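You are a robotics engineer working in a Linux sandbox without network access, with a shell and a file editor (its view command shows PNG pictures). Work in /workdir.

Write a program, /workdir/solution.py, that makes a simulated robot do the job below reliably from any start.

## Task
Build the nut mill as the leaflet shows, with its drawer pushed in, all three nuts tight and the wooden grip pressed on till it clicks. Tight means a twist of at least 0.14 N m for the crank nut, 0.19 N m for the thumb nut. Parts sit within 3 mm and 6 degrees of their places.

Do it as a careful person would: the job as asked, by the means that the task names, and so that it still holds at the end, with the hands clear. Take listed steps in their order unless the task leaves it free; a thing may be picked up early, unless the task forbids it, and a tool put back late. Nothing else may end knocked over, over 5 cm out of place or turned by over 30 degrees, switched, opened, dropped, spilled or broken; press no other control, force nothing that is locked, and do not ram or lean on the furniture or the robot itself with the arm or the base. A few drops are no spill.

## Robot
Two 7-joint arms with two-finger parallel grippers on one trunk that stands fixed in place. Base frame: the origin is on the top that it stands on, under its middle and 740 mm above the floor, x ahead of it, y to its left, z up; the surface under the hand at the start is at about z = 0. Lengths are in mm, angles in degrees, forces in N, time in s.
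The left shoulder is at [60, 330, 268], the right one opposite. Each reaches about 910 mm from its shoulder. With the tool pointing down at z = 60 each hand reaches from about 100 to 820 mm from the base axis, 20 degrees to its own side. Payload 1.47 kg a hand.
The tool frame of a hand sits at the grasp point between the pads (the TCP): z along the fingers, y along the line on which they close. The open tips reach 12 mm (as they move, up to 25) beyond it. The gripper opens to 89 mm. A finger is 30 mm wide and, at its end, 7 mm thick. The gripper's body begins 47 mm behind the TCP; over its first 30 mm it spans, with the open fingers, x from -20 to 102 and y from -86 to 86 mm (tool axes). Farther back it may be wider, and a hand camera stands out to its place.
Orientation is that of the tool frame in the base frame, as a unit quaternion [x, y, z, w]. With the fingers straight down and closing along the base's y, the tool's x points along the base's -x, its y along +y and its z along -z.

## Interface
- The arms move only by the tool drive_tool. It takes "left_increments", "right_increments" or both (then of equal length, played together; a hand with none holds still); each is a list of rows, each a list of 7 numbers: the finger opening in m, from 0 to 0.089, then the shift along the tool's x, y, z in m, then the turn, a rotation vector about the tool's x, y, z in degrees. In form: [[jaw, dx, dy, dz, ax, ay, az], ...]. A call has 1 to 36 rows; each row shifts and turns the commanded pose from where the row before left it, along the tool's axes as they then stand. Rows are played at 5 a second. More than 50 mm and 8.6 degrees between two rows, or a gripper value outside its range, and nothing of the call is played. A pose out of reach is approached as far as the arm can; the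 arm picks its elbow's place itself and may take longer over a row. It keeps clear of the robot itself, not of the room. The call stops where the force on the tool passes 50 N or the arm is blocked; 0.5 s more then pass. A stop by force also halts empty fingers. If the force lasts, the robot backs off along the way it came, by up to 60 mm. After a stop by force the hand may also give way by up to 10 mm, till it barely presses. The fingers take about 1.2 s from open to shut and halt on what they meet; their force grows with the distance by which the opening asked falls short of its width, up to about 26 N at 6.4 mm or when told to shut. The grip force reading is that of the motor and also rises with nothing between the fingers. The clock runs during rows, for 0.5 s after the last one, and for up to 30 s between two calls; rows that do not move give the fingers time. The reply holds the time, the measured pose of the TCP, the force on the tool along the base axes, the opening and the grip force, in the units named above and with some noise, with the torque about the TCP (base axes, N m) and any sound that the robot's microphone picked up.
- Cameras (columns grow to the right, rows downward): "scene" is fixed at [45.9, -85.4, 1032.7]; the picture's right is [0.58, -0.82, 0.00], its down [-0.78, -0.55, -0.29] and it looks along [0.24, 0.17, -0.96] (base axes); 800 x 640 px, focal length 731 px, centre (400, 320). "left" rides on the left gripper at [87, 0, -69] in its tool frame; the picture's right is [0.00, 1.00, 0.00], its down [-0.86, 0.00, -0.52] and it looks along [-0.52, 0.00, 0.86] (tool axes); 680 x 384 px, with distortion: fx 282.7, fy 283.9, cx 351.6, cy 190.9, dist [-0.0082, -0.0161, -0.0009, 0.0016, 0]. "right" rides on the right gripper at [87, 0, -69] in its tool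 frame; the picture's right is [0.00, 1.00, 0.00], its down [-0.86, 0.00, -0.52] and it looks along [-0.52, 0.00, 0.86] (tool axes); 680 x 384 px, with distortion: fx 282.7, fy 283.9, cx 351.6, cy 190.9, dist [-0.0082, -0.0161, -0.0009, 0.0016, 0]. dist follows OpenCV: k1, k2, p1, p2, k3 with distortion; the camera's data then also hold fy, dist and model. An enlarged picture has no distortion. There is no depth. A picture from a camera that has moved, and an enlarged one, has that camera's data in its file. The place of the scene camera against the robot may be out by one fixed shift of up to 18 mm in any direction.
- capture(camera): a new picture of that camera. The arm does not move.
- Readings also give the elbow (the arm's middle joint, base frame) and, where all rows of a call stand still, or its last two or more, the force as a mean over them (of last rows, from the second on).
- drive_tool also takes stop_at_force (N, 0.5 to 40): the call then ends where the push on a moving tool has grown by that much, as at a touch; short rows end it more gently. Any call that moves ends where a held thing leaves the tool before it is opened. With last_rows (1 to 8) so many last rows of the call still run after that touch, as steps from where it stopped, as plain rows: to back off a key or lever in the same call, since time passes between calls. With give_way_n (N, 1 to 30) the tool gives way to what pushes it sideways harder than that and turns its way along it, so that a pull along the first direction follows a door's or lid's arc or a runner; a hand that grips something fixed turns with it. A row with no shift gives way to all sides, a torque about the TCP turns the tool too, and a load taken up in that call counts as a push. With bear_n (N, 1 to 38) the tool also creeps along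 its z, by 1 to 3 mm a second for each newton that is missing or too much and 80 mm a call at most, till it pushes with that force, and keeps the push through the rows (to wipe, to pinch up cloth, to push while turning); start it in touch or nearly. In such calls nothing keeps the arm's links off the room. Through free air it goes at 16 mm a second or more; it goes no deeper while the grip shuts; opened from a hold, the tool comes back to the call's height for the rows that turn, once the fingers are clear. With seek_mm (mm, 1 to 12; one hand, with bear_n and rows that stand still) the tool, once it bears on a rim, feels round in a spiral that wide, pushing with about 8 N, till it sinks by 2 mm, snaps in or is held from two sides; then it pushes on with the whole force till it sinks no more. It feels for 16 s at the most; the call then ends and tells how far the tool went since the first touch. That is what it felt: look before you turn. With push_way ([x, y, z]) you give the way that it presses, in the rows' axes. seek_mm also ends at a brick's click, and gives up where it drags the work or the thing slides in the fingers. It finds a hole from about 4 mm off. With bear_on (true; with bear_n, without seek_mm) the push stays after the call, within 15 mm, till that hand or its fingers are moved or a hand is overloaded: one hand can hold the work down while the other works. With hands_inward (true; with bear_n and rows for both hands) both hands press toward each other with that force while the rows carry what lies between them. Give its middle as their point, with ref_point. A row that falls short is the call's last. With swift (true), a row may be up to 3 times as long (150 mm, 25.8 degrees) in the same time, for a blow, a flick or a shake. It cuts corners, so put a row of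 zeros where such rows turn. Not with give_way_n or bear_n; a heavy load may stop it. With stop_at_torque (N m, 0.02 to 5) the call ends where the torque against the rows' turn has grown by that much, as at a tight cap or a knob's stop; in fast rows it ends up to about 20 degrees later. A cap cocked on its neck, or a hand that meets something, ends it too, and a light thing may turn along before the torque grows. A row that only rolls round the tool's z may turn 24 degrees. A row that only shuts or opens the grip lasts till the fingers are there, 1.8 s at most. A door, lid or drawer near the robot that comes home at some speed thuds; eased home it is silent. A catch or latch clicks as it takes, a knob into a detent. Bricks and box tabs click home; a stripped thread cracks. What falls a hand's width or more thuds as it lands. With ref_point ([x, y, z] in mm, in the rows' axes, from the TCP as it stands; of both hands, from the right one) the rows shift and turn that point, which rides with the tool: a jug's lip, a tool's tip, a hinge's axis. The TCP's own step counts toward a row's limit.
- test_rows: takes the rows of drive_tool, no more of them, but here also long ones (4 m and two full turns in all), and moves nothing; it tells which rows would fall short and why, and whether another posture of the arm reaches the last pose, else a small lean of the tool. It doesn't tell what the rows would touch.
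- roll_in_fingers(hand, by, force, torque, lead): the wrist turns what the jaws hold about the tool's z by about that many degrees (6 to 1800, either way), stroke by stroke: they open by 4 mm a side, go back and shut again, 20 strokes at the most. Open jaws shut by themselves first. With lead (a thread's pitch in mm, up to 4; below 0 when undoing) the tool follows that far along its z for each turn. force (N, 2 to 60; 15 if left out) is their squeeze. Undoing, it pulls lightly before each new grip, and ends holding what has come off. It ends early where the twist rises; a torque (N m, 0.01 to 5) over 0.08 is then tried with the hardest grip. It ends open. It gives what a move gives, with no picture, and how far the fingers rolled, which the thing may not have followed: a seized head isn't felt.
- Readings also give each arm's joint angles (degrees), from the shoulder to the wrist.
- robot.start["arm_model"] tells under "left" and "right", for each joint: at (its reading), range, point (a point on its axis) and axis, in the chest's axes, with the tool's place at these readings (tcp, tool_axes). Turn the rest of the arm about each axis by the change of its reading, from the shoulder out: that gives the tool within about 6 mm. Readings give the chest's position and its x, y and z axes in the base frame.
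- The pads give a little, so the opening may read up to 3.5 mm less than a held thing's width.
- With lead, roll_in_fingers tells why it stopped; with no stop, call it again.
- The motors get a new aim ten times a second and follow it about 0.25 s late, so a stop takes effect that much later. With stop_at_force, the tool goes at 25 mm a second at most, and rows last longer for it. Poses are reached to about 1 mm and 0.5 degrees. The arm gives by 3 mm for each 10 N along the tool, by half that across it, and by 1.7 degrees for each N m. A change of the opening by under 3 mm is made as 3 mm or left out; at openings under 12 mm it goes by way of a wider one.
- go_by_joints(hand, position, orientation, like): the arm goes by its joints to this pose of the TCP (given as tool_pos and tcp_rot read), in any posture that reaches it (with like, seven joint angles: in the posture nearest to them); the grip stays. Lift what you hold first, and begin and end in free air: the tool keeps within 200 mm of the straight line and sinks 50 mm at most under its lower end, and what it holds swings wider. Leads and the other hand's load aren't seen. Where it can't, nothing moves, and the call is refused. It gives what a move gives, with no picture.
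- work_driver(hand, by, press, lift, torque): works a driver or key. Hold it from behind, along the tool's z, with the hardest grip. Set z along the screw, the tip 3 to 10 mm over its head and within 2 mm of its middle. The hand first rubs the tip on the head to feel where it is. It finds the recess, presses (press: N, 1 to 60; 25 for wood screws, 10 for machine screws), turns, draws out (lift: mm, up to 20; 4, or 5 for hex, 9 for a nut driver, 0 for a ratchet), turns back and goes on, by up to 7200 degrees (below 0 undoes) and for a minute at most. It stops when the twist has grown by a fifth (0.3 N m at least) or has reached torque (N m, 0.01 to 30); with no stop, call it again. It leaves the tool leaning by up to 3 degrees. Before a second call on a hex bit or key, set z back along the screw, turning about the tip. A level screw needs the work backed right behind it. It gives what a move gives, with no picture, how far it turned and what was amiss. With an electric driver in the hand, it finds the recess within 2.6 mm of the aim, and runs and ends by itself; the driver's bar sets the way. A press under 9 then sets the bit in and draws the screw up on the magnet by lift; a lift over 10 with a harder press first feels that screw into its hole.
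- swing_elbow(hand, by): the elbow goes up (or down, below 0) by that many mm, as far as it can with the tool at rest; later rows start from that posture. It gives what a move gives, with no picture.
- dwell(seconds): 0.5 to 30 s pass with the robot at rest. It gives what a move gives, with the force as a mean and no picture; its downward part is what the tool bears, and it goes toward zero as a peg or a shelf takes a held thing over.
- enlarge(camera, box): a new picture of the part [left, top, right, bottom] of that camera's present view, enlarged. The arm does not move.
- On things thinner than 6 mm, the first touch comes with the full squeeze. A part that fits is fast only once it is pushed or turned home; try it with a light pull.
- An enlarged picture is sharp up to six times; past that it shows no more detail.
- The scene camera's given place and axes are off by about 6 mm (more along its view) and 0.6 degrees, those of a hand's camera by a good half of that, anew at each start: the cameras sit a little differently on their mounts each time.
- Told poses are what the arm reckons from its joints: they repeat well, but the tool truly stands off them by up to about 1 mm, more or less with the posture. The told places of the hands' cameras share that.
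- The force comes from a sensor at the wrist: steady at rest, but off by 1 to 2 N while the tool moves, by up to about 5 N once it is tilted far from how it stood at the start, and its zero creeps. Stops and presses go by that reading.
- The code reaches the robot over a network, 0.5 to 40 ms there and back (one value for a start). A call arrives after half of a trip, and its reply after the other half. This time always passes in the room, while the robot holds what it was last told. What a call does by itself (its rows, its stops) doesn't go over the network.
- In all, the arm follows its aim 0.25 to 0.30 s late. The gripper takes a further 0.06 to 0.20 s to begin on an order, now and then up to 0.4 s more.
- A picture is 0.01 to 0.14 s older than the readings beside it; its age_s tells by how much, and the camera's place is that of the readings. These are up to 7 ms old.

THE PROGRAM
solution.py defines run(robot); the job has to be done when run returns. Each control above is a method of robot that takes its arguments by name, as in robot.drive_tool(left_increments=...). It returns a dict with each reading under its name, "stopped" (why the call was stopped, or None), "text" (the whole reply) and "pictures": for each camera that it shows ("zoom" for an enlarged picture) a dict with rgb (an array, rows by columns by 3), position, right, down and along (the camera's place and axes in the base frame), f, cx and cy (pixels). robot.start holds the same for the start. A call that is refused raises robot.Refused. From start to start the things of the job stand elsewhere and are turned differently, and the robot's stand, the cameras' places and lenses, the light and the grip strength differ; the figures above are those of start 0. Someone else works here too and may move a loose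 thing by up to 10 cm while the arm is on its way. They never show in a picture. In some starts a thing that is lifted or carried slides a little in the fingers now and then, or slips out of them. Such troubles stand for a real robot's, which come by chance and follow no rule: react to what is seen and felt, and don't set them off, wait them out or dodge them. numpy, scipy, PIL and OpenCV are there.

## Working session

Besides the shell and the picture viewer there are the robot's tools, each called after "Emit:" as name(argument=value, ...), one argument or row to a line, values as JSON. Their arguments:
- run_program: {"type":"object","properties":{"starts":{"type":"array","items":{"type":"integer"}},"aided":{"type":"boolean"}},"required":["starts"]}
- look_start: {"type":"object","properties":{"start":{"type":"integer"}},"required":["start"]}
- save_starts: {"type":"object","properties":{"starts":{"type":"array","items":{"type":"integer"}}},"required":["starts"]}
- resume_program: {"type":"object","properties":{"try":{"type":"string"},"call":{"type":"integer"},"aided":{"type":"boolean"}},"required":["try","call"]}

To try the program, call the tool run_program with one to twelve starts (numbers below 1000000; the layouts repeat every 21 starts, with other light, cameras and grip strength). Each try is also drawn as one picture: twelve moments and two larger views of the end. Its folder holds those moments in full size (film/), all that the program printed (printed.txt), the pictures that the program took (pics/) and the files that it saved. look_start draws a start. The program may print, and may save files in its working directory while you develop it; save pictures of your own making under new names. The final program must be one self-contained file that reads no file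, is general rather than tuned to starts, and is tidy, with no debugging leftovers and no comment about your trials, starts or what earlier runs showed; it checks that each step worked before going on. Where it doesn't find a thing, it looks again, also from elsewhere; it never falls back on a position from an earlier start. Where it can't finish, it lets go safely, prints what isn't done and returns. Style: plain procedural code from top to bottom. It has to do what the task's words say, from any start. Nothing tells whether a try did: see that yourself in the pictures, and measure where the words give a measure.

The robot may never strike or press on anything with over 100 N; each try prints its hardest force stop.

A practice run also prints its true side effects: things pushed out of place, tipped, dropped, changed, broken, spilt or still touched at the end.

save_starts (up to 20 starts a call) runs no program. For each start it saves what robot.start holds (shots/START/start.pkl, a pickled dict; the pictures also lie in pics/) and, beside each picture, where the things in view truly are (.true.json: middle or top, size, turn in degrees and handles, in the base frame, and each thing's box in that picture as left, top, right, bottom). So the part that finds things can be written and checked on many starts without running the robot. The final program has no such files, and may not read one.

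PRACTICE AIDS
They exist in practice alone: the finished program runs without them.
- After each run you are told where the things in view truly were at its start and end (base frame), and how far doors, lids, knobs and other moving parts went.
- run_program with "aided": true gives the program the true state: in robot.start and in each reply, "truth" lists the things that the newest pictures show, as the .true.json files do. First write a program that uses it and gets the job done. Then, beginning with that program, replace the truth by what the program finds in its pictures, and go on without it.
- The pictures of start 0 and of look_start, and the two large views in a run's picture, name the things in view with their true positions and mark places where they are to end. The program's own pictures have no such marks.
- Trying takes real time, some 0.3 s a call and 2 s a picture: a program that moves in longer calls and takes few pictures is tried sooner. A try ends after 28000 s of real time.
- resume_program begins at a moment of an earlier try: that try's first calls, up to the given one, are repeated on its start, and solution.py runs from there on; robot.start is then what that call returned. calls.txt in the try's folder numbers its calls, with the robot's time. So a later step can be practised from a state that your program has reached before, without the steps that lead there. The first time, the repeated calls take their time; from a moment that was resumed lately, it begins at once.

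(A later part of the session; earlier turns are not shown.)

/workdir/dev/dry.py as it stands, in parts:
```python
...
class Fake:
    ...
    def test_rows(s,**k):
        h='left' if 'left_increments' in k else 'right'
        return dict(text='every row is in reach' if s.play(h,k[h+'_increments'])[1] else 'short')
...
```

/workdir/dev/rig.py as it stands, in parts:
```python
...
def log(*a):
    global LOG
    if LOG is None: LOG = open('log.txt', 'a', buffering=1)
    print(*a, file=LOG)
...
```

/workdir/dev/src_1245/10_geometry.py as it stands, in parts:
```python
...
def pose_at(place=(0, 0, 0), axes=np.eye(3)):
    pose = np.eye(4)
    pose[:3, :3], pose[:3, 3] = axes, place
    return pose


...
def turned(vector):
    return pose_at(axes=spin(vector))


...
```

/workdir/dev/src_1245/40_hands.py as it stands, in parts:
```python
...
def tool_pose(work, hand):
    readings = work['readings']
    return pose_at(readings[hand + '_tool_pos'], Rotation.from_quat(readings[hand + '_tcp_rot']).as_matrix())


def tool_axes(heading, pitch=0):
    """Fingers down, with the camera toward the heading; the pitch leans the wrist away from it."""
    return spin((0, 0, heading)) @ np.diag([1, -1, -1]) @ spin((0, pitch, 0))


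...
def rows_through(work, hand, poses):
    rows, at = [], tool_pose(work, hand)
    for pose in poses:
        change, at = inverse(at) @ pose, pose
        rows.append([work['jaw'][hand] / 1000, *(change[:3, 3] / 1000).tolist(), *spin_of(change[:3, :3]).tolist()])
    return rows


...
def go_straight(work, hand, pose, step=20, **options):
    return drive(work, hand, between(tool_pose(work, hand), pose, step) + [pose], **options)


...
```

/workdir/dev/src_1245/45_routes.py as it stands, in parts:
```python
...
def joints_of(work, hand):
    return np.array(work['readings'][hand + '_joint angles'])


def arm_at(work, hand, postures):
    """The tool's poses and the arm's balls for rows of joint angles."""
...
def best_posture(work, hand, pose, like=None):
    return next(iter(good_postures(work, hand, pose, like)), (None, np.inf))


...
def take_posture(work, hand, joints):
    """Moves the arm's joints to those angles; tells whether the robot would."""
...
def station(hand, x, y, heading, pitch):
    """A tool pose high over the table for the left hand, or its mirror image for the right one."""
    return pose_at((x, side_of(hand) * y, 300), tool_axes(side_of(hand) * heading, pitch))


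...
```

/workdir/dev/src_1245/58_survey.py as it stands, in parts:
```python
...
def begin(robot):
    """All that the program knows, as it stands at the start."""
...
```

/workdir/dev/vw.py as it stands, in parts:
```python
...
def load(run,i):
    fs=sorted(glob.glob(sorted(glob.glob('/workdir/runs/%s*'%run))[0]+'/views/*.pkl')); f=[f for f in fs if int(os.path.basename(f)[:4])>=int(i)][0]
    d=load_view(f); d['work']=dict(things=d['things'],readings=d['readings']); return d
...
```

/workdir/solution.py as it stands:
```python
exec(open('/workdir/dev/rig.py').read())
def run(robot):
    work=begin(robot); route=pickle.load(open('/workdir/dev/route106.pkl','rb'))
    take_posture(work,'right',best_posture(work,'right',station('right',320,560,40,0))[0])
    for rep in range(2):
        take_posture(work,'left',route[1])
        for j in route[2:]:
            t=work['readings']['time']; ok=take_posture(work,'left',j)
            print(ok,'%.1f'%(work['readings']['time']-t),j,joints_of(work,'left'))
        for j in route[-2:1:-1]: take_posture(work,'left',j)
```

Emit:
run_program(
  starts=[106],
  aided=true,
)

```text
start 106: the program crashed; ended at 0 s after 0 calls; force stops 0; side effects: none; picture: runs/046_start106/film.png
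truly, at the start (base frame, mm): mill body middle [400.0, 69.0, 73.0], turned -90.0 degrees; meal drawer middle [139.0, 16.0, 19.0], turned -121.0 degrees; burr ring middle [382.0, 413.0, 12.0], turned 6.0 degrees; cone shaft middle [416.0, -132.0, 73.0], turned -94.0 degrees; brass hopper middle [459.0, 239.0, 26.0], turned -153.0 degrees; bridge bar middle [371.0, -129.0, 23.0], turned -94.0 degrees; nylon bush middle [279.0, 98.0, 5.0], turned 134.0 degrees; knurled collar middle [296.0, 44.0, 8.0], turned -115.0 degrees; crank arm middle [569.0, -222.0, 19.0], turned 24.0 degrees; long spacer middle [475.0, -86.0, 30.0], turned -174.0 degrees; long spacer middle [478.0, 357.0, 30.0], turned -60.0 degrees; wooden grip middle [187.0, -75.0, 12.0], turned 176.0 degrees; crank nut middle [415.0, -257.0, 9.0], turned 102.0 degrees; thumb nut middle [68.0, -140.0, 9.0], turned 77.0 degrees; thumb nut middle [514.0, 64.0, 9.0], turned -132.0 degrees; parts board middle [374.0, -130.0, 9.0], turned -94.0 degrees
truly, at the end (base frame, mm): mill body middle [400.0, 69.0, 73.0], turned -90.0 degrees; meal drawer middle [139.0, 16.0, 19.0], turned -121.0 degrees; burr ring middle [382.0, 413.0, 12.0], turned 6.0 degrees; cone shaft middle [416.0, -132.0, 73.0], turned -94.0 degrees; brass hopper middle [459.0, 239.0, 26.0], turned -153.0 degrees; bridge bar middle [371.0, -129.0, 23.0], turned -94.0 degrees; nylon bush middle [279.0, 98.0, 5.0], turned 134.0 degrees; knurled collar middle [296.0, 44.0, 8.0], turned -115.0 degrees; crank arm middle [569.0, -222.0, 19.0], turned 24.0 degrees; long spacer middle [475.0, -86.0, 30.0], turned -174.0 degrees; long spacer middle [478.0, 357.0, 30.0], turned -60.0 degrees; wooden grip middle [187.0, -75.0, 12.0], turned 176.0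 degrees; crank nut middle [415.0, -257.0, 9.0], turned 102.0 degrees; thumb nut middle [68.0, -140.0, 9.0], turned 77.0 degrees; thumb nut middle [514.0, 64.0, 9.0], turned -132.0 degrees; parts board middle [374.0, -130.0, 9.0], turned -94.0 degrees
Traceback (most recent call last):
  File "solution.py", line 4, in run
    take_posture(work,'right',best_posture(work,'right',station('right',320,560,40,0))[0])
                              ~~~~~~~~~~~~^^^^^^^^^^^^^^^^^^^^^^^^^^^^^^^^^^^^^^^^^^^^
  File "/workdir/src/45_routes.py", line 112, in best_posture
    return next(iter(good_postures(work, hand, pose, like)), (None, np.inf))
                     ~~~~~~~~~~~~~^^^^^^^^^^^^^^^^^^^^^^^^
  File "/workdir/src/45_routes.py", line 103, in good_postures
    slack, room = np.minimum(postures - low, high - postures).min(1), arm_room(work, arm_at(work, hand, postures)[1])
                                                                      ~~~~~~~~^^^^^^^^^^^^^^^^^^^^^^^^^^^^^^^^^^^^^^^
  File "/workdir/src/45_routes.py", line 94, in arm_room
    return np.minimum.reduce([wall_room(work, centres - radii, centres + radii), mast, 4 * (centres - radii)[..., 2] - 16]).min(1)
                              ~~~~~~~~~^^^^^^^^^^^^^^^^^^^^^^^^^^^^^^^^^^^^^^^^
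  File "/workdir/src/45_routes.py", line 86, in wall_room
    (_, right), (back, left) = work['table']
    ^^^^^^^^^^^^^^^^^^^^^^^^
TypeError: cannot unpack non-iterable NoneType object
```

```bash
cd /workdir; sed -i "s/work=begin(robot); route/work=begin(robot); work['table']=np.array([(-35,-1000),(745,515.)]); route/" solution.py; cat solution.py
```

```text
exec(open('/workdir/dev/rig.py').read())
def run(robot):
    work=begin(robot); work['table']=np.array([(-35,-1000),(745,515.)]); route=pickle.load(open('/workdir/dev/route106.pkl','rb'))
    take_posture(work,'right',best_posture(work,'right',station('right',320,560,40,0))[0])
    for rep in range(2):
        take_posture(work,'left',route[1])
        for j in route[2:]:
            t=work['readings']['time']; ok=take_posture(work,'left',j)
            print(ok,'%.1f'%(work['readings']['time']-t),j,joints_of(work,'left'))
        for j in route[-2:1:-1]: take_posture(work,'left',j)
```

Emit:
run_program(
  starts=[106],
  aided=true,
)

```text
start 106: the program ran to its end; ended at 32 s after 13 calls; force stops 0; side effects: none; picture: runs/047_start106/film.png
truly, at the start (base frame, mm): mill body middle [400.0, 69.0, 73.0], turned -90.0 degrees; meal drawer middle [139.0, 16.0, 19.0], turned -121.0 degrees; burr ring middle [382.0, 413.0, 12.0], turned 6.0 degrees; cone shaft middle [416.0, -132.0, 73.0], turned -94.0 degrees; brass hopper middle [459.0, 239.0, 26.0], turned -153.0 degrees; bridge bar middle [371.0, -129.0, 23.0], turned -94.0 degrees; nylon bush middle [279.0, 98.0, 5.0], turned 134.0 degrees; knurled collar middle [296.0, 44.0, 8.0], turned -115.0 degrees; crank arm middle [569.0, -222.0, 19.0], turned 24.0 degrees; long spacer middle [475.0, -86.0, 30.0], turned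 -174.0 degrees; long spacer middle [478.0, 357.0, 30.0], turned -60.0 degrees; wooden grip middle [187.0, -75.0, 12.0], turned 176.0 degrees; crank nut middle [415.0, -257.0, 9.0], turned 102.0 degrees; thumb nut middle [68.0, -140.0, 9.0], turned 77.0 degrees; thumb nut middle [514.0, 64.0, 9.0], turned -132.0 degrees; parts board middle [374.0, -130.0, 9.0], turned -94.0 degrees
truly, at the end (base frame, mm): mill body middle [410.0, 59.0, 73.0], turned -99.0 degrees; burr ring middle [382.0, 413.0, 12.0], turned 6.0 degrees; cone shaft middle [416.0, -132.0, 73.0], turned -94.0 degrees; brass hopper middle [459.0, 239.0, 26.0], turned -153.0 degrees; bridge bar middle [371.0, -129.0, 23.0], turned -94.0 degrees; nylon bush middle [279.0, 98.0, 5.0], turned 134.0 degrees; knurled collar middle [296.0, 44.0, 8.0], turned -115.0 degrees; crank arm middle [569.0, -222.0, 19.0], turned 24.0 degrees; long spacer middle [475.0, -86.0, 30.0], turned -174.0 degrees; long spacer middle [478.0, 357.0, 30.0], turned -60.0 degrees; crank nut middle [415.0, -257.0, 9.0], turned 102.0 degrees; thumb nut middle [68.0, -140.0, 9.0], turned 77.0 degrees; thumb nut middle [514.0, 64.0, 9.0], turned -132.0 degrees; parts board middle [374.0, -130.0, 9.0], turned -94.0 degrees; kulfi mould middle [321.0, -530.0, 43.0], turned 90.0 degrees; kulfi mould middle [243.0, -530.0, 43.0], turned 90.0 degrees
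True 1.7 [ 79.4  -4.3  -9.8 134.3   9.7  22.5   0.9] [ 71.8  -4.1  -2.2 134.3  11.3  22.6  -0.4]
True 1.7 [ 87.5  -0.6 -20.7 150.9  19.4 -25.1  -1.4] [ 71.5  -0.5  -4.9 150.9  19.  -25.   -1. ]
True 3.6 [ 95.6   3.1 -31.7 167.5  29.1 -72.7  -3.7] [ 140.2   83.8 -103.   169.7  -20.5  -65.5   88.8]
True 1.7 [ 79.4  -4.3  -9.8 134.3   9.7  22.5   0.9] [ 69.2  -4.1   0.3 134.2  12.   22.9  -1.2]
True 1.7 [ 87.5  -0.6 -20.7 150.9  19.4 -25.1  -1.4] [ 66.9  -0.5  -0.4 150.9  18.3 -25.   -0.3]
True 3.7 [ 95.6   3.1 -31.7 167.5  29.1 -72.7  -3.7] [ 140.9   82.9 -103.3  169.7  -20.8  -64.4   88.2]
```

```bash
cd /workdir
cat > solution.py <<'E'
exec(open('/workdir/dev/rig.py').read())
def run(robot):
    work=begin(robot); work['table']=np.array([(-35,-1000),(745,1000.)]); route=pickle.load(open('/workdir/dev/route106.pkl','rb'))
    print(work['ranges']['left'].T)
    take_posture(work,'right',best_posture(work,'right',station('right',320,560,40,0))[0])
    take_posture(work,'left',route[1]); take_posture(work,'left',route[2]); take_posture(work,'left',route[3])
    poses=arm_at(work,'left',np.linspace(route[3],route[4],13)[1:])[0]
    print(robot.test_rows(left_increments=rows_through(work,'left',poses))['text'][:900])
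    for p,j in zip(poses,np.linspace(route[3],route[4],13)[1:]):
        s=go_straight(work,'left',p); print(j,joints_of(work,'left'),(tool_pose(work,'left')-p)[:3,3],s)
    take_posture(work,'left',route[3])
    for j in np.linspace(route[3],route[4],7)[1:]:
        ok=take_posture(work,'left',j); print(ok,j,joints_of(work,'left'))
E
```

```text
(no output)
```

Emit:
run_program(
  starts=[109],
  aided=true,
)

```text
start 109: the program ran to its end; ended at 31 s after 24 calls; force stops 0; side effects: none; picture: runs/048_start109/film.png
truly, at the start (base frame, mm): mill body middle [454.0, 489.0, 73.0], turned 97.0 degrees; meal drawer middle [245.0, 627.0, 19.0], turned -90.0 degrees; burr ring middle [211.0, 397.0, 12.0], turned 32.0 degrees; cone shaft middle [507.0, 237.0, 73.0], turned -92.0 degrees; brass hopper middle [398.0, 712.0, 26.0], turned -176.0 degrees; bridge bar middle [462.0, 238.0, 23.0], turned -92.0 degrees; nylon bush middle [155.0, 270.0, 5.0], turned -21.0 degrees; knurled collar middle [258.0, 289.0, 8.0], turned 68.0 degrees; crank arm middle [535.0, 141.0, 22.0], turned -60.0 degrees; long spacer middle [249.0, 710.0, 30.0], turned -112.0 degrees; long spacer middle [513.0, 621.0, 30.0], turned 171.0 degrees; wooden grip middle [215.0, 107.0, 12.0], turned 97.0 degrees; crank nut middle [284.0, 338.0, 9.0], turned -24.0 degrees; thumb nut middle [207.0, 523.0, 9.0], turned -69.0 degrees; thumb nut middle [311.0, 478.0, 9.0], turned 18.0 degrees; kulfi mould middle [321.0, 26.0, 43.0], turned 90.0 degrees
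truly, at the end (base frame, mm): mill body middle [454.0, 489.0, 73.0], turned 97.0 degrees; meal drawer middle [245.0, 627.0, 19.0], turned -90.0 degrees; burr ring middle [211.0, 397.0, 12.0], turned 32.0 degrees; cone shaft middle [507.0, 237.0, 73.0], turned -92.0 degrees; brass hopper middle [398.0, 712.0, 26.0], turned -176.0 degrees; bridge bar middle [462.0, 238.0, 23.0], turned -92.0 degrees; nylon bush middle [155.0, 270.0, 5.0], turned -21.0 degrees; knurled collar middle [258.0, 289.0, 8.0], turned 68.0 degrees; crank arm middle [535.0, 141.0, 22.0], turned -60.0 degrees; long spacer middle [249.0, 710.0, 30.0], turned -112.0 degrees; long spacer middle [513.0, 621.0, 30.0], turned 171.0 degrees; wooden grip middle [215.0, 107.0, 12.0], turned 97.0 degrees; crank nut middle [284.0, 338.0, 9.0], turned -24.0 degrees; thumb nut middle [207.0, 523.0, 9.0], turned -69.0 degrees; thumb nut middle [311.0, 478.0, 9.0], turned 18.0 degrees; kulfi mould middle [321.0, 26.0, 43.0], turned 90.0 degrees
[[-175. -116. -175.   -3. -175.  -95. -175.]
 [ 175.  118.  175.  181.  175.  178.  175.]]
every row is in reach
[ 88.2  -0.3 -21.7 152.3  20.2 -29.   -1.6] [ 68.   -0.4  -1.5 152.3  20.1 -28.7  -1.8] [-0.6 -0.3  0.3] None
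[ 88.8   0.  -22.6 153.7  21.  -33.   -1.8] [ 67.6   0.1  -1.7 153.7  19.9 -33.   -0.9] [ 0.  -0.2 -0.4] None
[ 89.5   0.3 -23.5 155.1  21.8 -37.   -2. ] [ 67.8   0.5  -1.4 155.   22.6 -37.4  -2.9] [0.1 0.1 0.9] None
[ 90.2   0.7 -24.4 156.4  22.6 -40.9  -2.2] [ 67.5   0.8  -1.5 156.5  22.9 -41.4  -2.1] [-0.2 -0.  -0. ] None
[ 90.9   1.  -25.3 157.8  23.4 -44.9  -2.4] [ 67.1   0.6  -1.7 157.9  23.1 -44.6  -2.9] [-0.2  0.3  0. ] None
[ 91.6   1.3 -26.2 159.2  24.2 -48.9  -2.6] [ 67.1   1.1  -1.5 159.   24.8 -48.7  -3.3] [ 0.6 -0.5 -0.3] None
[ 92.2   1.6 -27.1 160.6  25.  -52.9  -2.8] [ 67.    1.7  -1.4 160.6  25.8 -53.8  -3.7] [-0.6  0.3  0.1] None
[ 92.9   1.9 -28.  162.   25.8 -56.8  -3. ] [ 66.6   2.   -1.6 161.8  26.1 -57.5  -3.4] [ 0.4 -0.3 -0.1] None
[ 93.6   2.2 -28.9 163.3  26.6 -60.8  -3.2] [ 66.3   1.9  -1.7 163.4  26.5 -61.2  -4.2] [-0.4  0.2  0.1] None
[ 94.3   2.5 -29.9 164.7  27.4 -64.8  -3.3] [ 66.2   2.   -1.5 164.6  28.1 -64.9  -4.8] [-0.  -0.1  0.3] None
[ 94.9   2.8 -30.8 166.1  28.3 -68.7  -3.5] [ 65.9   2.6  -1.7 166.   28.4 -69.5  -4.6] [ 0.2  0.7 -0.4] None
[ 95.6   3.1 -31.7 167.5  29.1 -72.7  -3.7] [ 66.    3.1  -1.4 167.1  30.1 -73.6  -5.5] [-0.8 -0.9 -0.5] None
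True [ 88.8   0.  -22.6 153.7  21.  -33.   -1.8] [ 65.   -0.3   1.1 153.8  20.8 -32.5  -1.8]
True [ 90.2   0.7 -24.4 156.4  22.6 -40.9  -2.2] [ 64.7   0.6   1.2 156.3  22.8 -40.7  -2.8]
True [ 91.6   1.3 -26.2 159.2  24.2 -48.9  -2.6] [ 64.4   1.2   1.3 159.   25.1 -49.   -3.4]
True [ 92.9   1.9 -28.  162.   25.8 -56.8  -3. ] [ 64.    1.6   1.2 161.9  26.5 -56.9  -4.2]
True [ 94.3   2.5 -29.9 164.7  27.4 -64.8  -3.3] [ 91.2   2.6 -27.1 164.8  26.9 -65.   -3.3]
True [ 95.6   3.1 -31.7 167.5  29.1 -72.7  -3.7] [ 90.7   2.9 -26.7 167.5  29.1 -72.7  -3.9]
```

```bash
cd /workdir; cat > solution.py <<'E'
exec(open('/workdir/dev/rig.py').read())
def go(work,j,tag=''):
    t=work['readings']['time']; a=joints_of(work,'left'); ok=take_posture(work,'left',j); b=joints_of(work,'left')
    print(tag,ok,'%.1f'%(work['readings']['time']-t),'like',j,'got',b, 'JUMP' if np.abs(b-j)[[1,3,5]].max()>10 else '')
def run(robot):
    work=begin(robot); work['table']=np.array([(-35,-1000),(745,1000.)]); route=pickle.load(open('/workdir/dev/route106.pkl','rb'))
    take_posture(work,'right',best_posture(work,'right',station('right',320,560,40,0))[0])
    take_posture(work,'left',route[1]); take_posture(work,'left',route[2]); take_posture(work,'left',route[3])
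    for j in np.linspace(route[3],route[4],4)[1:]: go(work,j,'small')
    go(work,route[3],'back')
    j=route[4].copy(); j[[0,2]]=66,-1.4; go(work,j,'j3=0')
    go(work,route[3],'back')
    go(work,route[4],'long')
    print(work['readings']['text'][:1500])
E
```

```text
(no output)
```

Emit:
run_program(
  starts=[109,106],
  aided=true,
)

```text
start 109: the program ran to its end; ended at 25 s after 11 calls; force stops 0; side effects: none; picture: runs/049_start109/film.png
truly, at the start (base frame, mm): mill body middle [454.0, 489.0, 73.0], turned 97.0 degrees; meal drawer middle [245.0, 627.0, 19.0], turned -90.0 degrees; burr ring middle [211.0, 397.0, 12.0], turned 32.0 degrees; cone shaft middle [507.0, 237.0, 73.0], turned -92.0 degrees; brass hopper middle [398.0, 712.0, 26.0], turned -176.0 degrees; bridge bar middle [462.0, 238.0, 23.0], turned -92.0 degrees; nylon bush middle [155.0, 270.0, 5.0], turned -21.0 degrees; knurled collar middle [258.0, 289.0, 8.0], turned 68.0 degrees; crank arm middle [535.0, 141.0, 22.0], turned -60.0 degrees; long spacer middle [249.0, 710.0, 30.0], turned -112.0 degrees; long spacer middle [513.0, 621.0, 30.0], turned 171.0 degrees; wooden grip middle [215.0, 107.0, 12.0], turned 97.0 degrees; crank nut middle [284.0, 338.0, 9.0], turned -24.0 degrees; thumb nut middle [207.0, 523.0, 9.0], turned -69.0 degrees; thumb nut middle [311.0, 478.0, 9.0], turned 18.0 degrees; kulfi mould middle [321.0, 26.0, 43.0], turned 90.0 degrees
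truly, at the end (base frame, mm): mill body middle [454.0, 489.0, 73.0], turned 97.0 degrees; meal drawer middle [245.0, 627.0, 19.0], turned -90.0 degrees; burr ring middle [211.0, 397.0, 12.0], turned 32.0 degrees; cone shaft middle [507.0, 237.0, 73.0], turned -92.0 degrees; brass hopper middle [398.0, 712.0, 26.0], turned -176.0 degrees; bridge bar middle [462.0, 238.0, 23.0], turned -92.0 degrees; knurled collar middle [258.0, 289.0, 8.0], turned 68.0 degrees; crank arm middle [535.0, 141.0, 22.0], turned -60.0 degrees; long spacer middle [249.0, 710.0, 30.0], turned -112.0 degrees; long spacer middle [513.0, 621.0, 30.0], turned 171.0 degrees; wooden grip middle [215.0, 107.0, 12.0], turned 97.0 degrees; crank nut middle [284.0, 338.0, 9.0], turned -24.0 degrees; thumb nut middle [207.0, 523.0, 9.0], turned -69.0 degrees; thumb nut middle [311.0, 478.0, 9.0], turned 18.0 degrees; kulfi mould middle [321.0, 26.0, 43.0], turned 90.0 degrees; kulfi mould middle [321.0, -52.0, 43.0], turned 90.0 degrees
small True 1.1 like [ 90.2   0.7 -24.4 156.4  22.6 -40.9  -2.2] got [ 65.8   0.4  -0.1 156.4  22.7 -40.5  -2.4] 
small True 1.3 like [ 92.9   1.9 -28.  162.   25.8 -56.8  -3. ] got [ 65.    2.   -0.2 161.9  25.7 -57.5  -3.6] 
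small True 1.3 like [ 95.6   3.1 -31.7 167.5  29.1 -72.7  -3.7] got [ 88.8   3.  -24.9 167.6  28.9 -72.9  -3.9] 
back True 1.7 like [ 87.5  -0.6 -20.7 150.9  19.4 -25.1  -1.4] got [ 87.8  -0.5 -20.7 150.9  20.3 -25.5  -2.3] 
j3=0 True 2.6 like [ 66.    3.1  -1.4 167.5  29.1 -72.7  -3.7] got [ 141.1   81.9 -102.5  169.8  -20.8  -65.1   88.6] JUMP
back True 3.1 like [ 87.5  -0.6 -20.7 150.9  19.4 -25.1  -1.4] got [ 89.   -0.6 -22.3 151.   19.  -25.3  -1. ] 
long True 3.0 like [ 95.6   3.1 -31.7 167.5  29.1 -72.7  -3.7] got [ 140.6   82.8 -103.6  169.6  -21.4  -64.8   88.4] JUMP
time: 24.8
left_tool_pos: [358.5, 4.3, 275.7]
left_tcp_rot: [0.718, -0.235, 0.624, 0.2]
left_wrist_force: [1.5, 3.2, 5.8]
left_wrist_torque: [0.44, 0.72, -0.53]
left_opening: 88.7
left_grip_force: 0.0
left_joint angles: [140.6, 82.8, -103.6, 169.6, -21.4, -64.8, 88.4]
left_elbow: [-130.9, 107.1, 316.9]
right_tool_pos: [320.0, -559.4, 299.9]
right_tcp_rot: [0.94, -0.34, 0.0, -0.001]
right_wrist_force: [-0.1, -0.1, -0.1]
right_wrist_torque: [0.03, -0.02, -0.01]
right_opening: 88.7
right_grip_force: 0.0
right_joint angles: [-40.5, -25.7, -0.8, 129.7, -0.3, 76.1, -1.3]
right_elbow: [-1.0, -278.9, 555.0]
chest position: [0.1, 0.0, 267.9]
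chest axes: [[1.0, 0.0, 0.0], [0.0, 1.0, 0.0], [0.0, 0.0, 1.0]]

start 106: the program ran to its end; ended at 24 s after 11 calls; force stops 0; side effects: none; picture: runs/049_start106/film.png
truly, at the start (base frame, mm): mill body middle [400.0, 69.0, 73.0], turned -90.0 degrees; meal drawer middle [139.0, 16.0, 19.0], turned -121.0 degrees; burr ring middle [382.0, 413.0, 12.0], turned 6.0 degrees; cone shaft middle [416.0, -132.0, 73.0], turned -94.0 degrees; brass hopper middle [459.0, 239.0, 26.0], turned -153.0 degrees; bridge bar middle [371.0, -129.0, 23.0], turned -94.0 degrees; nylon bush middle [279.0, 98.0, 5.0], turned 134.0 degrees; knurled collar middle [296.0, 44.0, 8.0], turned -115.0 degrees; crank arm middle [569.0, -222.0, 19.0], turned 24.0 degrees; long spacer middle [475.0, -86.0, 30.0], turned -174.0 degrees; long spacer middle [478.0, 357.0, 30.0], turned -60.0 degrees; wooden grip middle [187.0, -75.0, 12.0], turned 176.0 degrees; crank nut middle [415.0, -257.0, 9.0], turned 102.0 degrees; thumb nut middle [68.0, -140.0, 9.0], turned 77.0 degrees; thumb nut middle [514.0, 64.0, 9.0], turned -132.0 degrees; parts board middle [374.0, -130.0, 9.0], turned -94.0 degrees
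truly, at the end (base frame, mm): mill body middle [404.0, 72.0, 73.0], turned -87.0 degrees; burr ring middle [382.0, 413.0, 12.0], turned 6.0 degrees; cone shaft middle [416.0, -132.0, 73.0], turned -94.0 degrees; brass hopper middle [459.0, 239.0, 26.0], turned -153.0 degrees; bridge bar middle [371.0, -129.0, 23.0], turned -94.0 degrees; nylon bush middle [279.0, 98.0, 5.0], turned 134.0 degrees; knurled collar middle [296.0, 44.0, 8.0], turned -115.0 degrees; crank arm middle [569.0, -222.0, 19.0], turned 24.0 degrees; long spacer middle [475.0, -86.0, 30.0], turned -174.0 degrees; long spacer middle [478.0, 357.0, 30.0], turned -60.0 degrees; crank nut middle [415.0, -257.0, 9.0], turned 102.0 degrees; thumb nut middle [68.0, -140.0, 9.0], turned 77.0 degrees; thumb nut middle [514.0, 64.0, 9.0], turned -132.0 degrees; kulfi mould middle [321.0, -530.0, 43.0], turned 90.0 degrees; kulfi mould middle [243.0, -530.0, 43.0], turned 90.0 degrees; kulfi mould middle [321.0, -452.0, 43.0], turned 90.0 degrees
small True 1.0 like [ 90.2   0.7 -24.4 156.4  22.6 -40.9  -2.2] got [ 70.8   0.5  -4.9 156.4  22.8 -40.9  -2.8] 
small True 1.1 like [ 92.9   1.9 -28.  162.   25.8 -56.8  -3. ] got [ 70.    1.3  -4.8 162.   26.5 -56.6  -4.4] 
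small True 1.2 like [ 95.6   3.1 -31.7 167.5  29.1 -72.7  -3.7] got [ 89.1   2.6 -25.1 167.6  29.  -72.7  -4.4] 
back True 1.7 like [ 87.5  -0.6 -20.7 150.9  19.4 -25.1  -1.4] got [ 88.1  -0.3 -21.  150.9  20.  -25.7  -1.9] 
j3=0 True 2.8 like [ 66.    3.1  -1.4 167.5  29.1 -72.7  -3.7] got [ 141.1   82.  -102.8  169.6  -21.6  -64.9   88.8] JUMP
back True 3.0 like [ 87.5  -0.6 -20.7 150.9  19.4 -25.1  -1.4] got [ 88.7  -0.4 -22.2 151.   18.1 -25.5  -0.4] 
long True 3.1 like [ 95.6   3.1 -31.7 167.5  29.1 -72.7  -3.7] got [ 140.8   83.  -103.4  169.7  -20.9  -64.6   88.4] JUMP
time: 24.3
left_tool_pos: [358.1, 4.1, 276.3]
left_tcp_rot: [0.717, -0.233, 0.626, 0.201]
left_wrist_force: [-0.3, 0.0, 0.1]
left_wrist_torque: [-0.01, -0.03, 0.05]
left_opening: 88.9
left_grip_force: 0.0
left_joint angles: [140.8, 83.0, -103.4, 169.7, -20.9, -64.6, 88.4]
left_elbow: [-132.1, 108.0, 316.0]
right_tool_pos: [319.7, -559.4, 299.9]
right_tcp_rot: [0.94, -0.34, 0.0, -0.001]
right_wrist_force: [0.3, -0.1, -0.1]
right_wrist_torque: [0.01, 0.04, 0.0]
right_opening: 88.9
right_grip_force: 0.2
right_joint angles: [-41.4, -25.8, -0.1, 129.9, 0.1, 76.0, -1.7]
right_elbow: [-0.0, -277.0, 554.8]
chest position: [-0.2, -0.1, 268.0]
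chest axes: [[1.0, 0.0, 0.0], [0.0, 1.0, 0.0], [0.0, 0.0, 1.0]]
```

```bash
cd /workdir; cat > solution.py <<'E'
exec(open('/workdir/dev/rig.py').read())
def go(work,j,tag='',say=True):
    t=work['readings']['time']; a=joints_of(work,'left'); ok=take_posture(work,'left',j); b=joints_of(work,'left')
    (p0,p1),(b0,b1)=arm_at(work,'left',[a,j]); off=np.abs(arm_at(work,'left',[b])[1][0]-b1).max()
    if say or off>15: print(tag,ok,'tcp %.0f->%.0f wrist %.0f->%.0f'%(p0[2,3],p1[2,3],b0[-1,2],b1[-1,2]),'off %.0f'%off,(j,b) if off>15 else '')
def at(work,r,z,pitch,roll=0): return best_posture(work,'left',pose_at((60+r*.94,330-r*.34,z),tool_axes(-20,pitch))@turned((0,0,roll)))[0]
def slow(work,j):
    a=joints_of(work,'left')
    for k in np.linspace(a,j,int(np.abs(a-j).max()/12)+2)[1:]: go(work,k,'slow',False)
def run(robot):
    work=begin(robot); work['table']=np.array([(-35,-1000),(745,1000.)])
    take_posture(work,'right',best_posture(work,'right',station('right',320,560,40,0))[0])
    slow(work,at(work,500,400,0))
    for r in (500,450):
      for dz in (30,50,70,100):
        slow(work,at(work,r,300+dz,82)); go(work,at(work,r,300,82),'r%d down %d'%(r,dz))
      for p in (70,60,50,30,0):
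        slow(work,at(work,r,300,p)); go(work,at(work,r,300,82),'r%d pitch from %d'%(r,p))
E
```

```text
(no output)
```

Emit:
run_program(
  starts=[109],
  aided=true,
)

```text
start 109: the program ran to its end; ended at 168 s after 147 calls; force stops 0; side effects: none; picture: runs/050_start109/film.png
truly, at the start (base frame, mm): mill body middle [454.0, 489.0, 73.0], turned 97.0 degrees; meal drawer middle [245.0, 627.0, 19.0], turned -90.0 degrees; burr ring middle [211.0, 397.0, 12.0], turned 32.0 degrees; cone shaft middle [507.0, 237.0, 73.0], turned -92.0 degrees; brass hopper middle [398.0, 712.0, 26.0], turned -176.0 degrees; bridge bar middle [462.0, 238.0, 23.0], turned -92.0 degrees; nylon bush middle [155.0, 270.0, 5.0], turned -21.0 degrees; knurled collar middle [258.0, 289.0, 8.0], turned 68.0 degrees; crank arm middle [535.0, 141.0, 22.0], turned -60.0 degrees; long spacer middle [249.0, 710.0, 30.0], turned -112.0 degrees; long spacer middle [513.0, 621.0, 30.0], turned 171.0 degrees; wooden grip middle [215.0, 107.0, 12.0], turned 97.0 degrees; crank nut middle [284.0, 338.0, 9.0], turned -24.0 degrees; thumb nut middle [207.0, 523.0, 9.0], turned -69.0 degrees; thumb nut middle [311.0, 478.0, 9.0], turned 18.0 degrees; kulfi mould middle [321.0, 26.0, 43.0], turned 90.0 degrees
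truly, at the end (base frame, mm): mill body middle [454.0, 489.0, 73.0], turned 97.0 degrees; meal drawer middle [245.0, 627.0, 19.0], turned -90.0 degrees; burr ring middle [211.0, 397.0, 12.0], turned 32.0 degrees; cone shaft middle [507.0, 237.0, 73.0], turned -92.0 degrees; brass hopper middle [398.0, 712.0, 26.0], turned -176.0 degrees; bridge bar middle [462.0, 238.0, 23.0], turned -92.0 degrees; nylon bush middle [155.0, 270.0, 5.0], turned -21.0 degrees; knurled collar middle [258.0, 289.0, 8.0], turned 68.0 degrees; crank arm middle [535.0, 141.0, 22.0], turned -60.0 degrees; long spacer middle [249.0, 710.0, 30.0], turned -112.0 degrees; long spacer middle [513.0, 621.0, 30.0], turned 171.0 degrees; wooden grip middle [215.0, 107.0, 12.0], turned 97.0 degrees; crank nut middle [284.0, 338.0, 9.0], turned -24.0 degrees; thumb nut middle [207.0, 523.0, 9.0], turned -69.0 degrees; thumb nut middle [311.0, 478.0, 9.0], turned 18.0 degrees; bamboo stick middle [428.0, -505.0, 74.0], turned 90.0 degrees
 0 
r500 pitch from 60 True tcp 300->300 wrist 357->259 off 296 (array([ 17. ,   1.9,   2.7, 159.5,  -0.2, -63.4,  -0. ]), array([-53.2,  75.3, 101.6, 154.5,  23.4, -80.6, -82.6]))
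slow True tcp 300->238 wrist 325->277 off 23 (array([-45. ,  64.7,  90.3, 154. ,  20.8, -71.6, -73.4]), array([-44.5,  60.1,  88.2, 154.3,  19.4, -71.1, -68.3]))
r500 pitch from 50 True tcp 300->300 wrist 399->259 off 296 (array([ 17. ,   1.9,   2.7, 159.5,  -0.2, -63.4,  -0. ]), array([-53. ,  75.2, 101.7, 154.3,  23.8, -80.7, -82.8]))
r500 pitch from 30 True tcp 301->300 wrist 475->259 off 296 (array([ 17. ,   1.9,   2.7, 159.5,  -0.2, -63.4,  -0. ]), array([-53.1,  75.2, 101.4, 154.5,  23.3, -80.6, -82.4]))
slow True tcp 259->216 wrist 299->274 off 16 (array([-42.7,  65. ,  86.9, 146.8,  20. , -58.3, -70.6]), array([-42.3,  68.2,  88.1, 146.3,  21.3, -59.6, -74.5]))
r500 pitch from 0 True tcp 300->300 wrist 546->259 off 295 (array([ 17. ,   1.9,   2.7, 159.5,  -0.2, -63.4,  -0. ]), array([-53.2,  75.1, 101.6, 154.6,  23.5, -80.6, -82.6]))
slow True tcp 300->241 wrist 325->274 off 24 (array([-45. ,  65.1,  90.3, 156.2,  20.9, -77.9, -73.4]), array([-44.9,  60.3,  88.4, 156.6,  19.9, -76.7, -68.1]))
r450 down 30 True tcp 330->300 wrist 290->259 off 0 
r450 down 50 True tcp 350->300 wrist 309->259 off 1 
r450 down 70 True tcp 370->300 wrist 329->259 off 1 
r450 down 100 True tcp 400->300 wrist 359->259 off 1 
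r450 pitch from 70 True tcp 300->300 wrist 313->259 off 3 
r450 pitch from 60 True tcp 299->300 wrist 358->259 off 210 (array([ 20.6,  -5.9,  -0.9, 169.2,  -0.3, -65.3,  -0. ]), array([116.7, -58.2, -76.3, 165.5,  24.6, -78.2, -63.4]))
slow True tcp 397->430 wrist 353->367 off 21 (array([ 84.5, -49.3, -51. , 163.2,  16.4, -51.2, -42.3]), array([ 89.3, -53.8, -51.6, 162.5,  21.9, -52.7, -50.3]))
r450 pitch from 50 True tcp 300->300 wrist 400->259 off 211 (array([ 20.6,  -5.9,  -0.9, 169.2,  -0.3, -65.3,  -0. ]), array([116.9, -58.4, -76.3, 165.5,  24.7, -78.4, -63.6]))
slow True tcp 429->450 wrist 387->406 off 15 (array([ 78.2, -45.5, -45.9, 156. ,  14.8, -33.3, -38.2]), array([ 82. , -47.8, -46.3, 155.4,  21.3, -34.7, -45.5]))
r450 pitch from 30 True tcp 300->300 wrist 475->259 off 211 (array([ 20.6,  -5.9,  -0.9, 169.2,  -0.3, -65.3,  -0. ]), array([117.1, -58.3, -76.7, 165.5,  24.2, -78.7, -63.5]))
r450 pitch from 0 True tcp 300->300 wrist 546->259 off 211 (array([ 20.6,  -5.9,  -0.9, 169.2,  -0.3, -65.3,  -0. ]), array([116.8, -58.4, -76.3, 165.6,  24.4, -78.3, -63.8]))
```

```bash
cd /workdir; cat > solution.py <<'E'
exec(open('/workdir/dev/rig.py').read())
def go(work,j,tag='',say=True):
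    t=work['readings']['time']; a=joints_of(work,'left'); ok=take_posture(work,'left',j); b=joints_of(work,'left')
    (p0,p1),(b0,b1)=arm_at(work,'left',[a,j]); off=np.abs(arm_at(work,'left',[b])[1][0]-b1).max()
    if say: log(tag,ok,'tcp %.0f->%.0f wrist %.0f->%.0f'%(p0[2,3],p1[2,3],b0[-1,2],b1[-1,2]),'dj %.0f'%np.abs(a-j).max(),'off %.0f'%off,'wrist got %.0f'%arm_at(work,'left',[b])[1][0][-1,2])
    return off
def at(work,r,z,pitch,roll=0,az=-20): return best_posture(work,'left',pose_at((60+r*np.cos(np.radians(az)),330+r*np.sin(np.radians(az)),z),tool_axes(az,pitch))@turned((0,0,roll)))[0]
def slow(work,j):
    a=joints_of(work,'left')
    if np.abs(a-j)[[1,2]].max()>50: go(work,at(work,520,400,0),'',False); a=joints_of(work,'left')
    for k in np.linspace(a,j,int(np.abs(a-j).max()/12)+2)[1:]: go(work,k,'slow',False)
def run(robot):
    work=begin(robot); work['table']=np.array([(-35,-1000),(745,1000.)])
    take_posture(work,'right',best_posture(work,'right',station('right',320,560,40,0))[0])
    slow(work,at(work,500,400,0)); r=520
    def t(a,b): slow(work,at(work,r,*a)); go(work,at(work,r,*b),'%s -> %s'%(a,b))
    t((350,82,0,-35),(350,82,0,25)); t((350,82),(350,82,40)); t((350,82,90),(350,82,0)); t((350,82,40),(350,82,0))
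    t((550,82),(350,82)); t((650,82),(350,82))
    for p in (68,65,62): t((350,p),(350,82))
    for p in (60,65,70,74,78): t((350,0),(350,p))
    for z in (220,250,280,310): t((z,0),(350,82))
    t((450,60),(350,82)); t((450,70),(350,82)); t((350,82),(350,95)); t((350,75),(350,100))
E
```

```text
(no output)
```

Emit:
run_program(
  starts=[109],
  aided=true,
)

```text
start 109: the program ran to its end; ended at 241 s after 186 calls; force stops 0; side effects: none; picture: runs/051_start109/film.png
truly, at the start (base frame, mm): mill body middle [454.0, 489.0, 73.0], turned 97.0 degrees; meal drawer middle [245.0, 627.0, 19.0], turned -90.0 degrees; burr ring middle [211.0, 397.0, 12.0], turned 32.0 degrees; cone shaft middle [507.0, 237.0, 73.0], turned -92.0 degrees; brass hopper middle [398.0, 712.0, 26.0], turned -176.0 degrees; bridge bar middle [462.0, 238.0, 23.0], turned -92.0 degrees; nylon bush middle [155.0, 270.0, 5.0], turned -21.0 degrees; knurled collar middle [258.0, 289.0, 8.0], turned 68.0 degrees; crank arm middle [535.0, 141.0, 22.0], turned -60.0 degrees; long spacer middle [249.0, 710.0, 30.0], turned -112.0 degrees; long spacer middle [513.0, 621.0, 30.0], turned 171.0 degrees; wooden grip middle [215.0, 107.0, 12.0], turned 97.0 degrees; crank nut middle [284.0, 338.0, 9.0], turned -24.0 degrees; thumb nut middle [207.0, 523.0, 9.0], turned -69.0 degrees; thumb nut middle [311.0, 478.0, 9.0], turned 18.0 degrees; kulfi mould middle [321.0, 26.0, 43.0], turned 90.0 degrees
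truly, at the end (base frame, mm): mill body middle [454.0, 489.0, 73.0], turned 97.0 degrees; meal drawer middle [245.0, 627.0, 19.0], turned -90.0 degrees; burr ring middle [211.0, 397.0, 12.0], turned 32.0 degrees; cone shaft middle [507.0, 237.0, 73.0], turned -92.0 degrees; brass hopper middle [398.0, 712.0, 26.0], turned -176.0 degrees; bridge bar middle [462.0, 238.0, 23.0], turned -92.0 degrees; nylon bush middle [155.0, 270.0, 5.0], turned -21.0 degrees; knurled collar middle [258.0, 289.0, 8.0], turned 68.0 degrees; crank arm middle [535.0, 141.0, 22.0], turned -60.0 degrees; long spacer middle [249.0, 710.0, 30.0], turned -112.0 degrees; long spacer middle [513.0, 621.0, 30.0], turned 171.0 degrees; wooden grip middle [215.0, 107.0, 12.0], turned 97.0 degrees; crank nut middle [284.0, 338.0, 9.0], turned -24.0 degrees; thumb nut middle [207.0, 523.0, 9.0], turned -69.0 degrees; thumb nut middle [311.0, 478.0, 9.0], turned 18.0 degrees; bamboo stick middle [428.0, -505.0, 74.0], turned 90.0 degrees
```

```bash
cd /workdir; cat runs/051_start109/log.txt | cut -c1-150
```

```text
(350, 82, 0, -35) -> (350, 82, 0, 25) True tcp 349->350 wrist 309->309 dj 50 off 1 wrist got 309
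(350, 82) -> (350, 82, 40) True tcp 350->350 wrist 309->309 dj 40 off 2 wrist got 309
(350, 82, 90) -> (350, 82, 0) True tcp 350->350 wrist 310->309 dj 89 off 1 wrist got 310
(350, 82, 40) -> (350, 82, 0) True tcp 350->350 wrist 308->309 dj 39 off 2 wrist got 308
(550, 82) -> (350, 82) True tcp 550->350 wrist 508->309 dj 39 off 2 wrist got 308
(650, 82) -> (350, 82) True tcp 649->350 wrist 607->309 dj 55 off 1 wrist got 308
(350, 68) -> (350, 82) True tcp 351->350 wrist 372->309 dj 27 off 75 wrist got 316
(350, 65) -> (350, 82) True tcp 351->350 wrist 387->309 dj 34 off 215 wrist got 365
   refused left [548.6 152.1 350. ] y-20.0 t98.0 [ 20.   -5.5   0.  155.    0.  -51.4   0. ] it found no way there; nothing moved
(350, 62) -> (350, 82) False tcp 350->350 wrist 399->309 dj 39 off 90 wrist got 399
(350, 0) -> (350, 60) True tcp 350->350 wrist 597->408 dj 94 off 1 wrist got 408
(350, 0) -> (350, 65) True tcp 350->350 wrist 596->385 dj 103 off 2 wrist got 385
(350, 0) -> (350, 70) True tcp 351->350 wrist 597->363 dj 113 off 1 wrist got 363
(350, 0) -> (350, 74) True tcp 350->350 wrist 596->345 dj 121 off 1 wrist got 346
(350, 0) -> (350, 78) True tcp 350->350 wrist 596->327 dj 128 off 2 wrist got 328
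(220, 0) -> (350, 82) True tcp 220->350 wrist 466->309 dj 115 off 216 wrist got 364
(250, 0) -> (350, 82) True tcp 250->350 wrist 497->309 dj 120 off 216 wrist got 364
(280, 0) -> (350, 82) True tcp 280->350 wrist 527->309 dj 125 off 216 wrist got 365
(310, 0) -> (350, 82) True tcp 311->350 wrist 557->309 dj 130 off 215 wrist got 364
(450, 60) -> (350, 82) True tcp 451->350 wrist 509->309 dj 61 off 216 wrist got 364
(450, 70) -> (350, 82) True tcp 450->350 wrist 463->309 dj 44 off 1 wrist got 308
(350, 82) -> (350, 95) True tcp 350->350 wrist 308->253 dj 24 off 1 wrist got 254
   refused left [548.6 152.1 350. ] y160.0 t80.0 [ 20.   13.8  -0.  150.2   0.  -83.9  -0. ] it found no way there; nothing moved
(350, 75) -> (350, 100) False tcp 351->350 wrist 342->233 dj 47 off 123 wrist got 342
```

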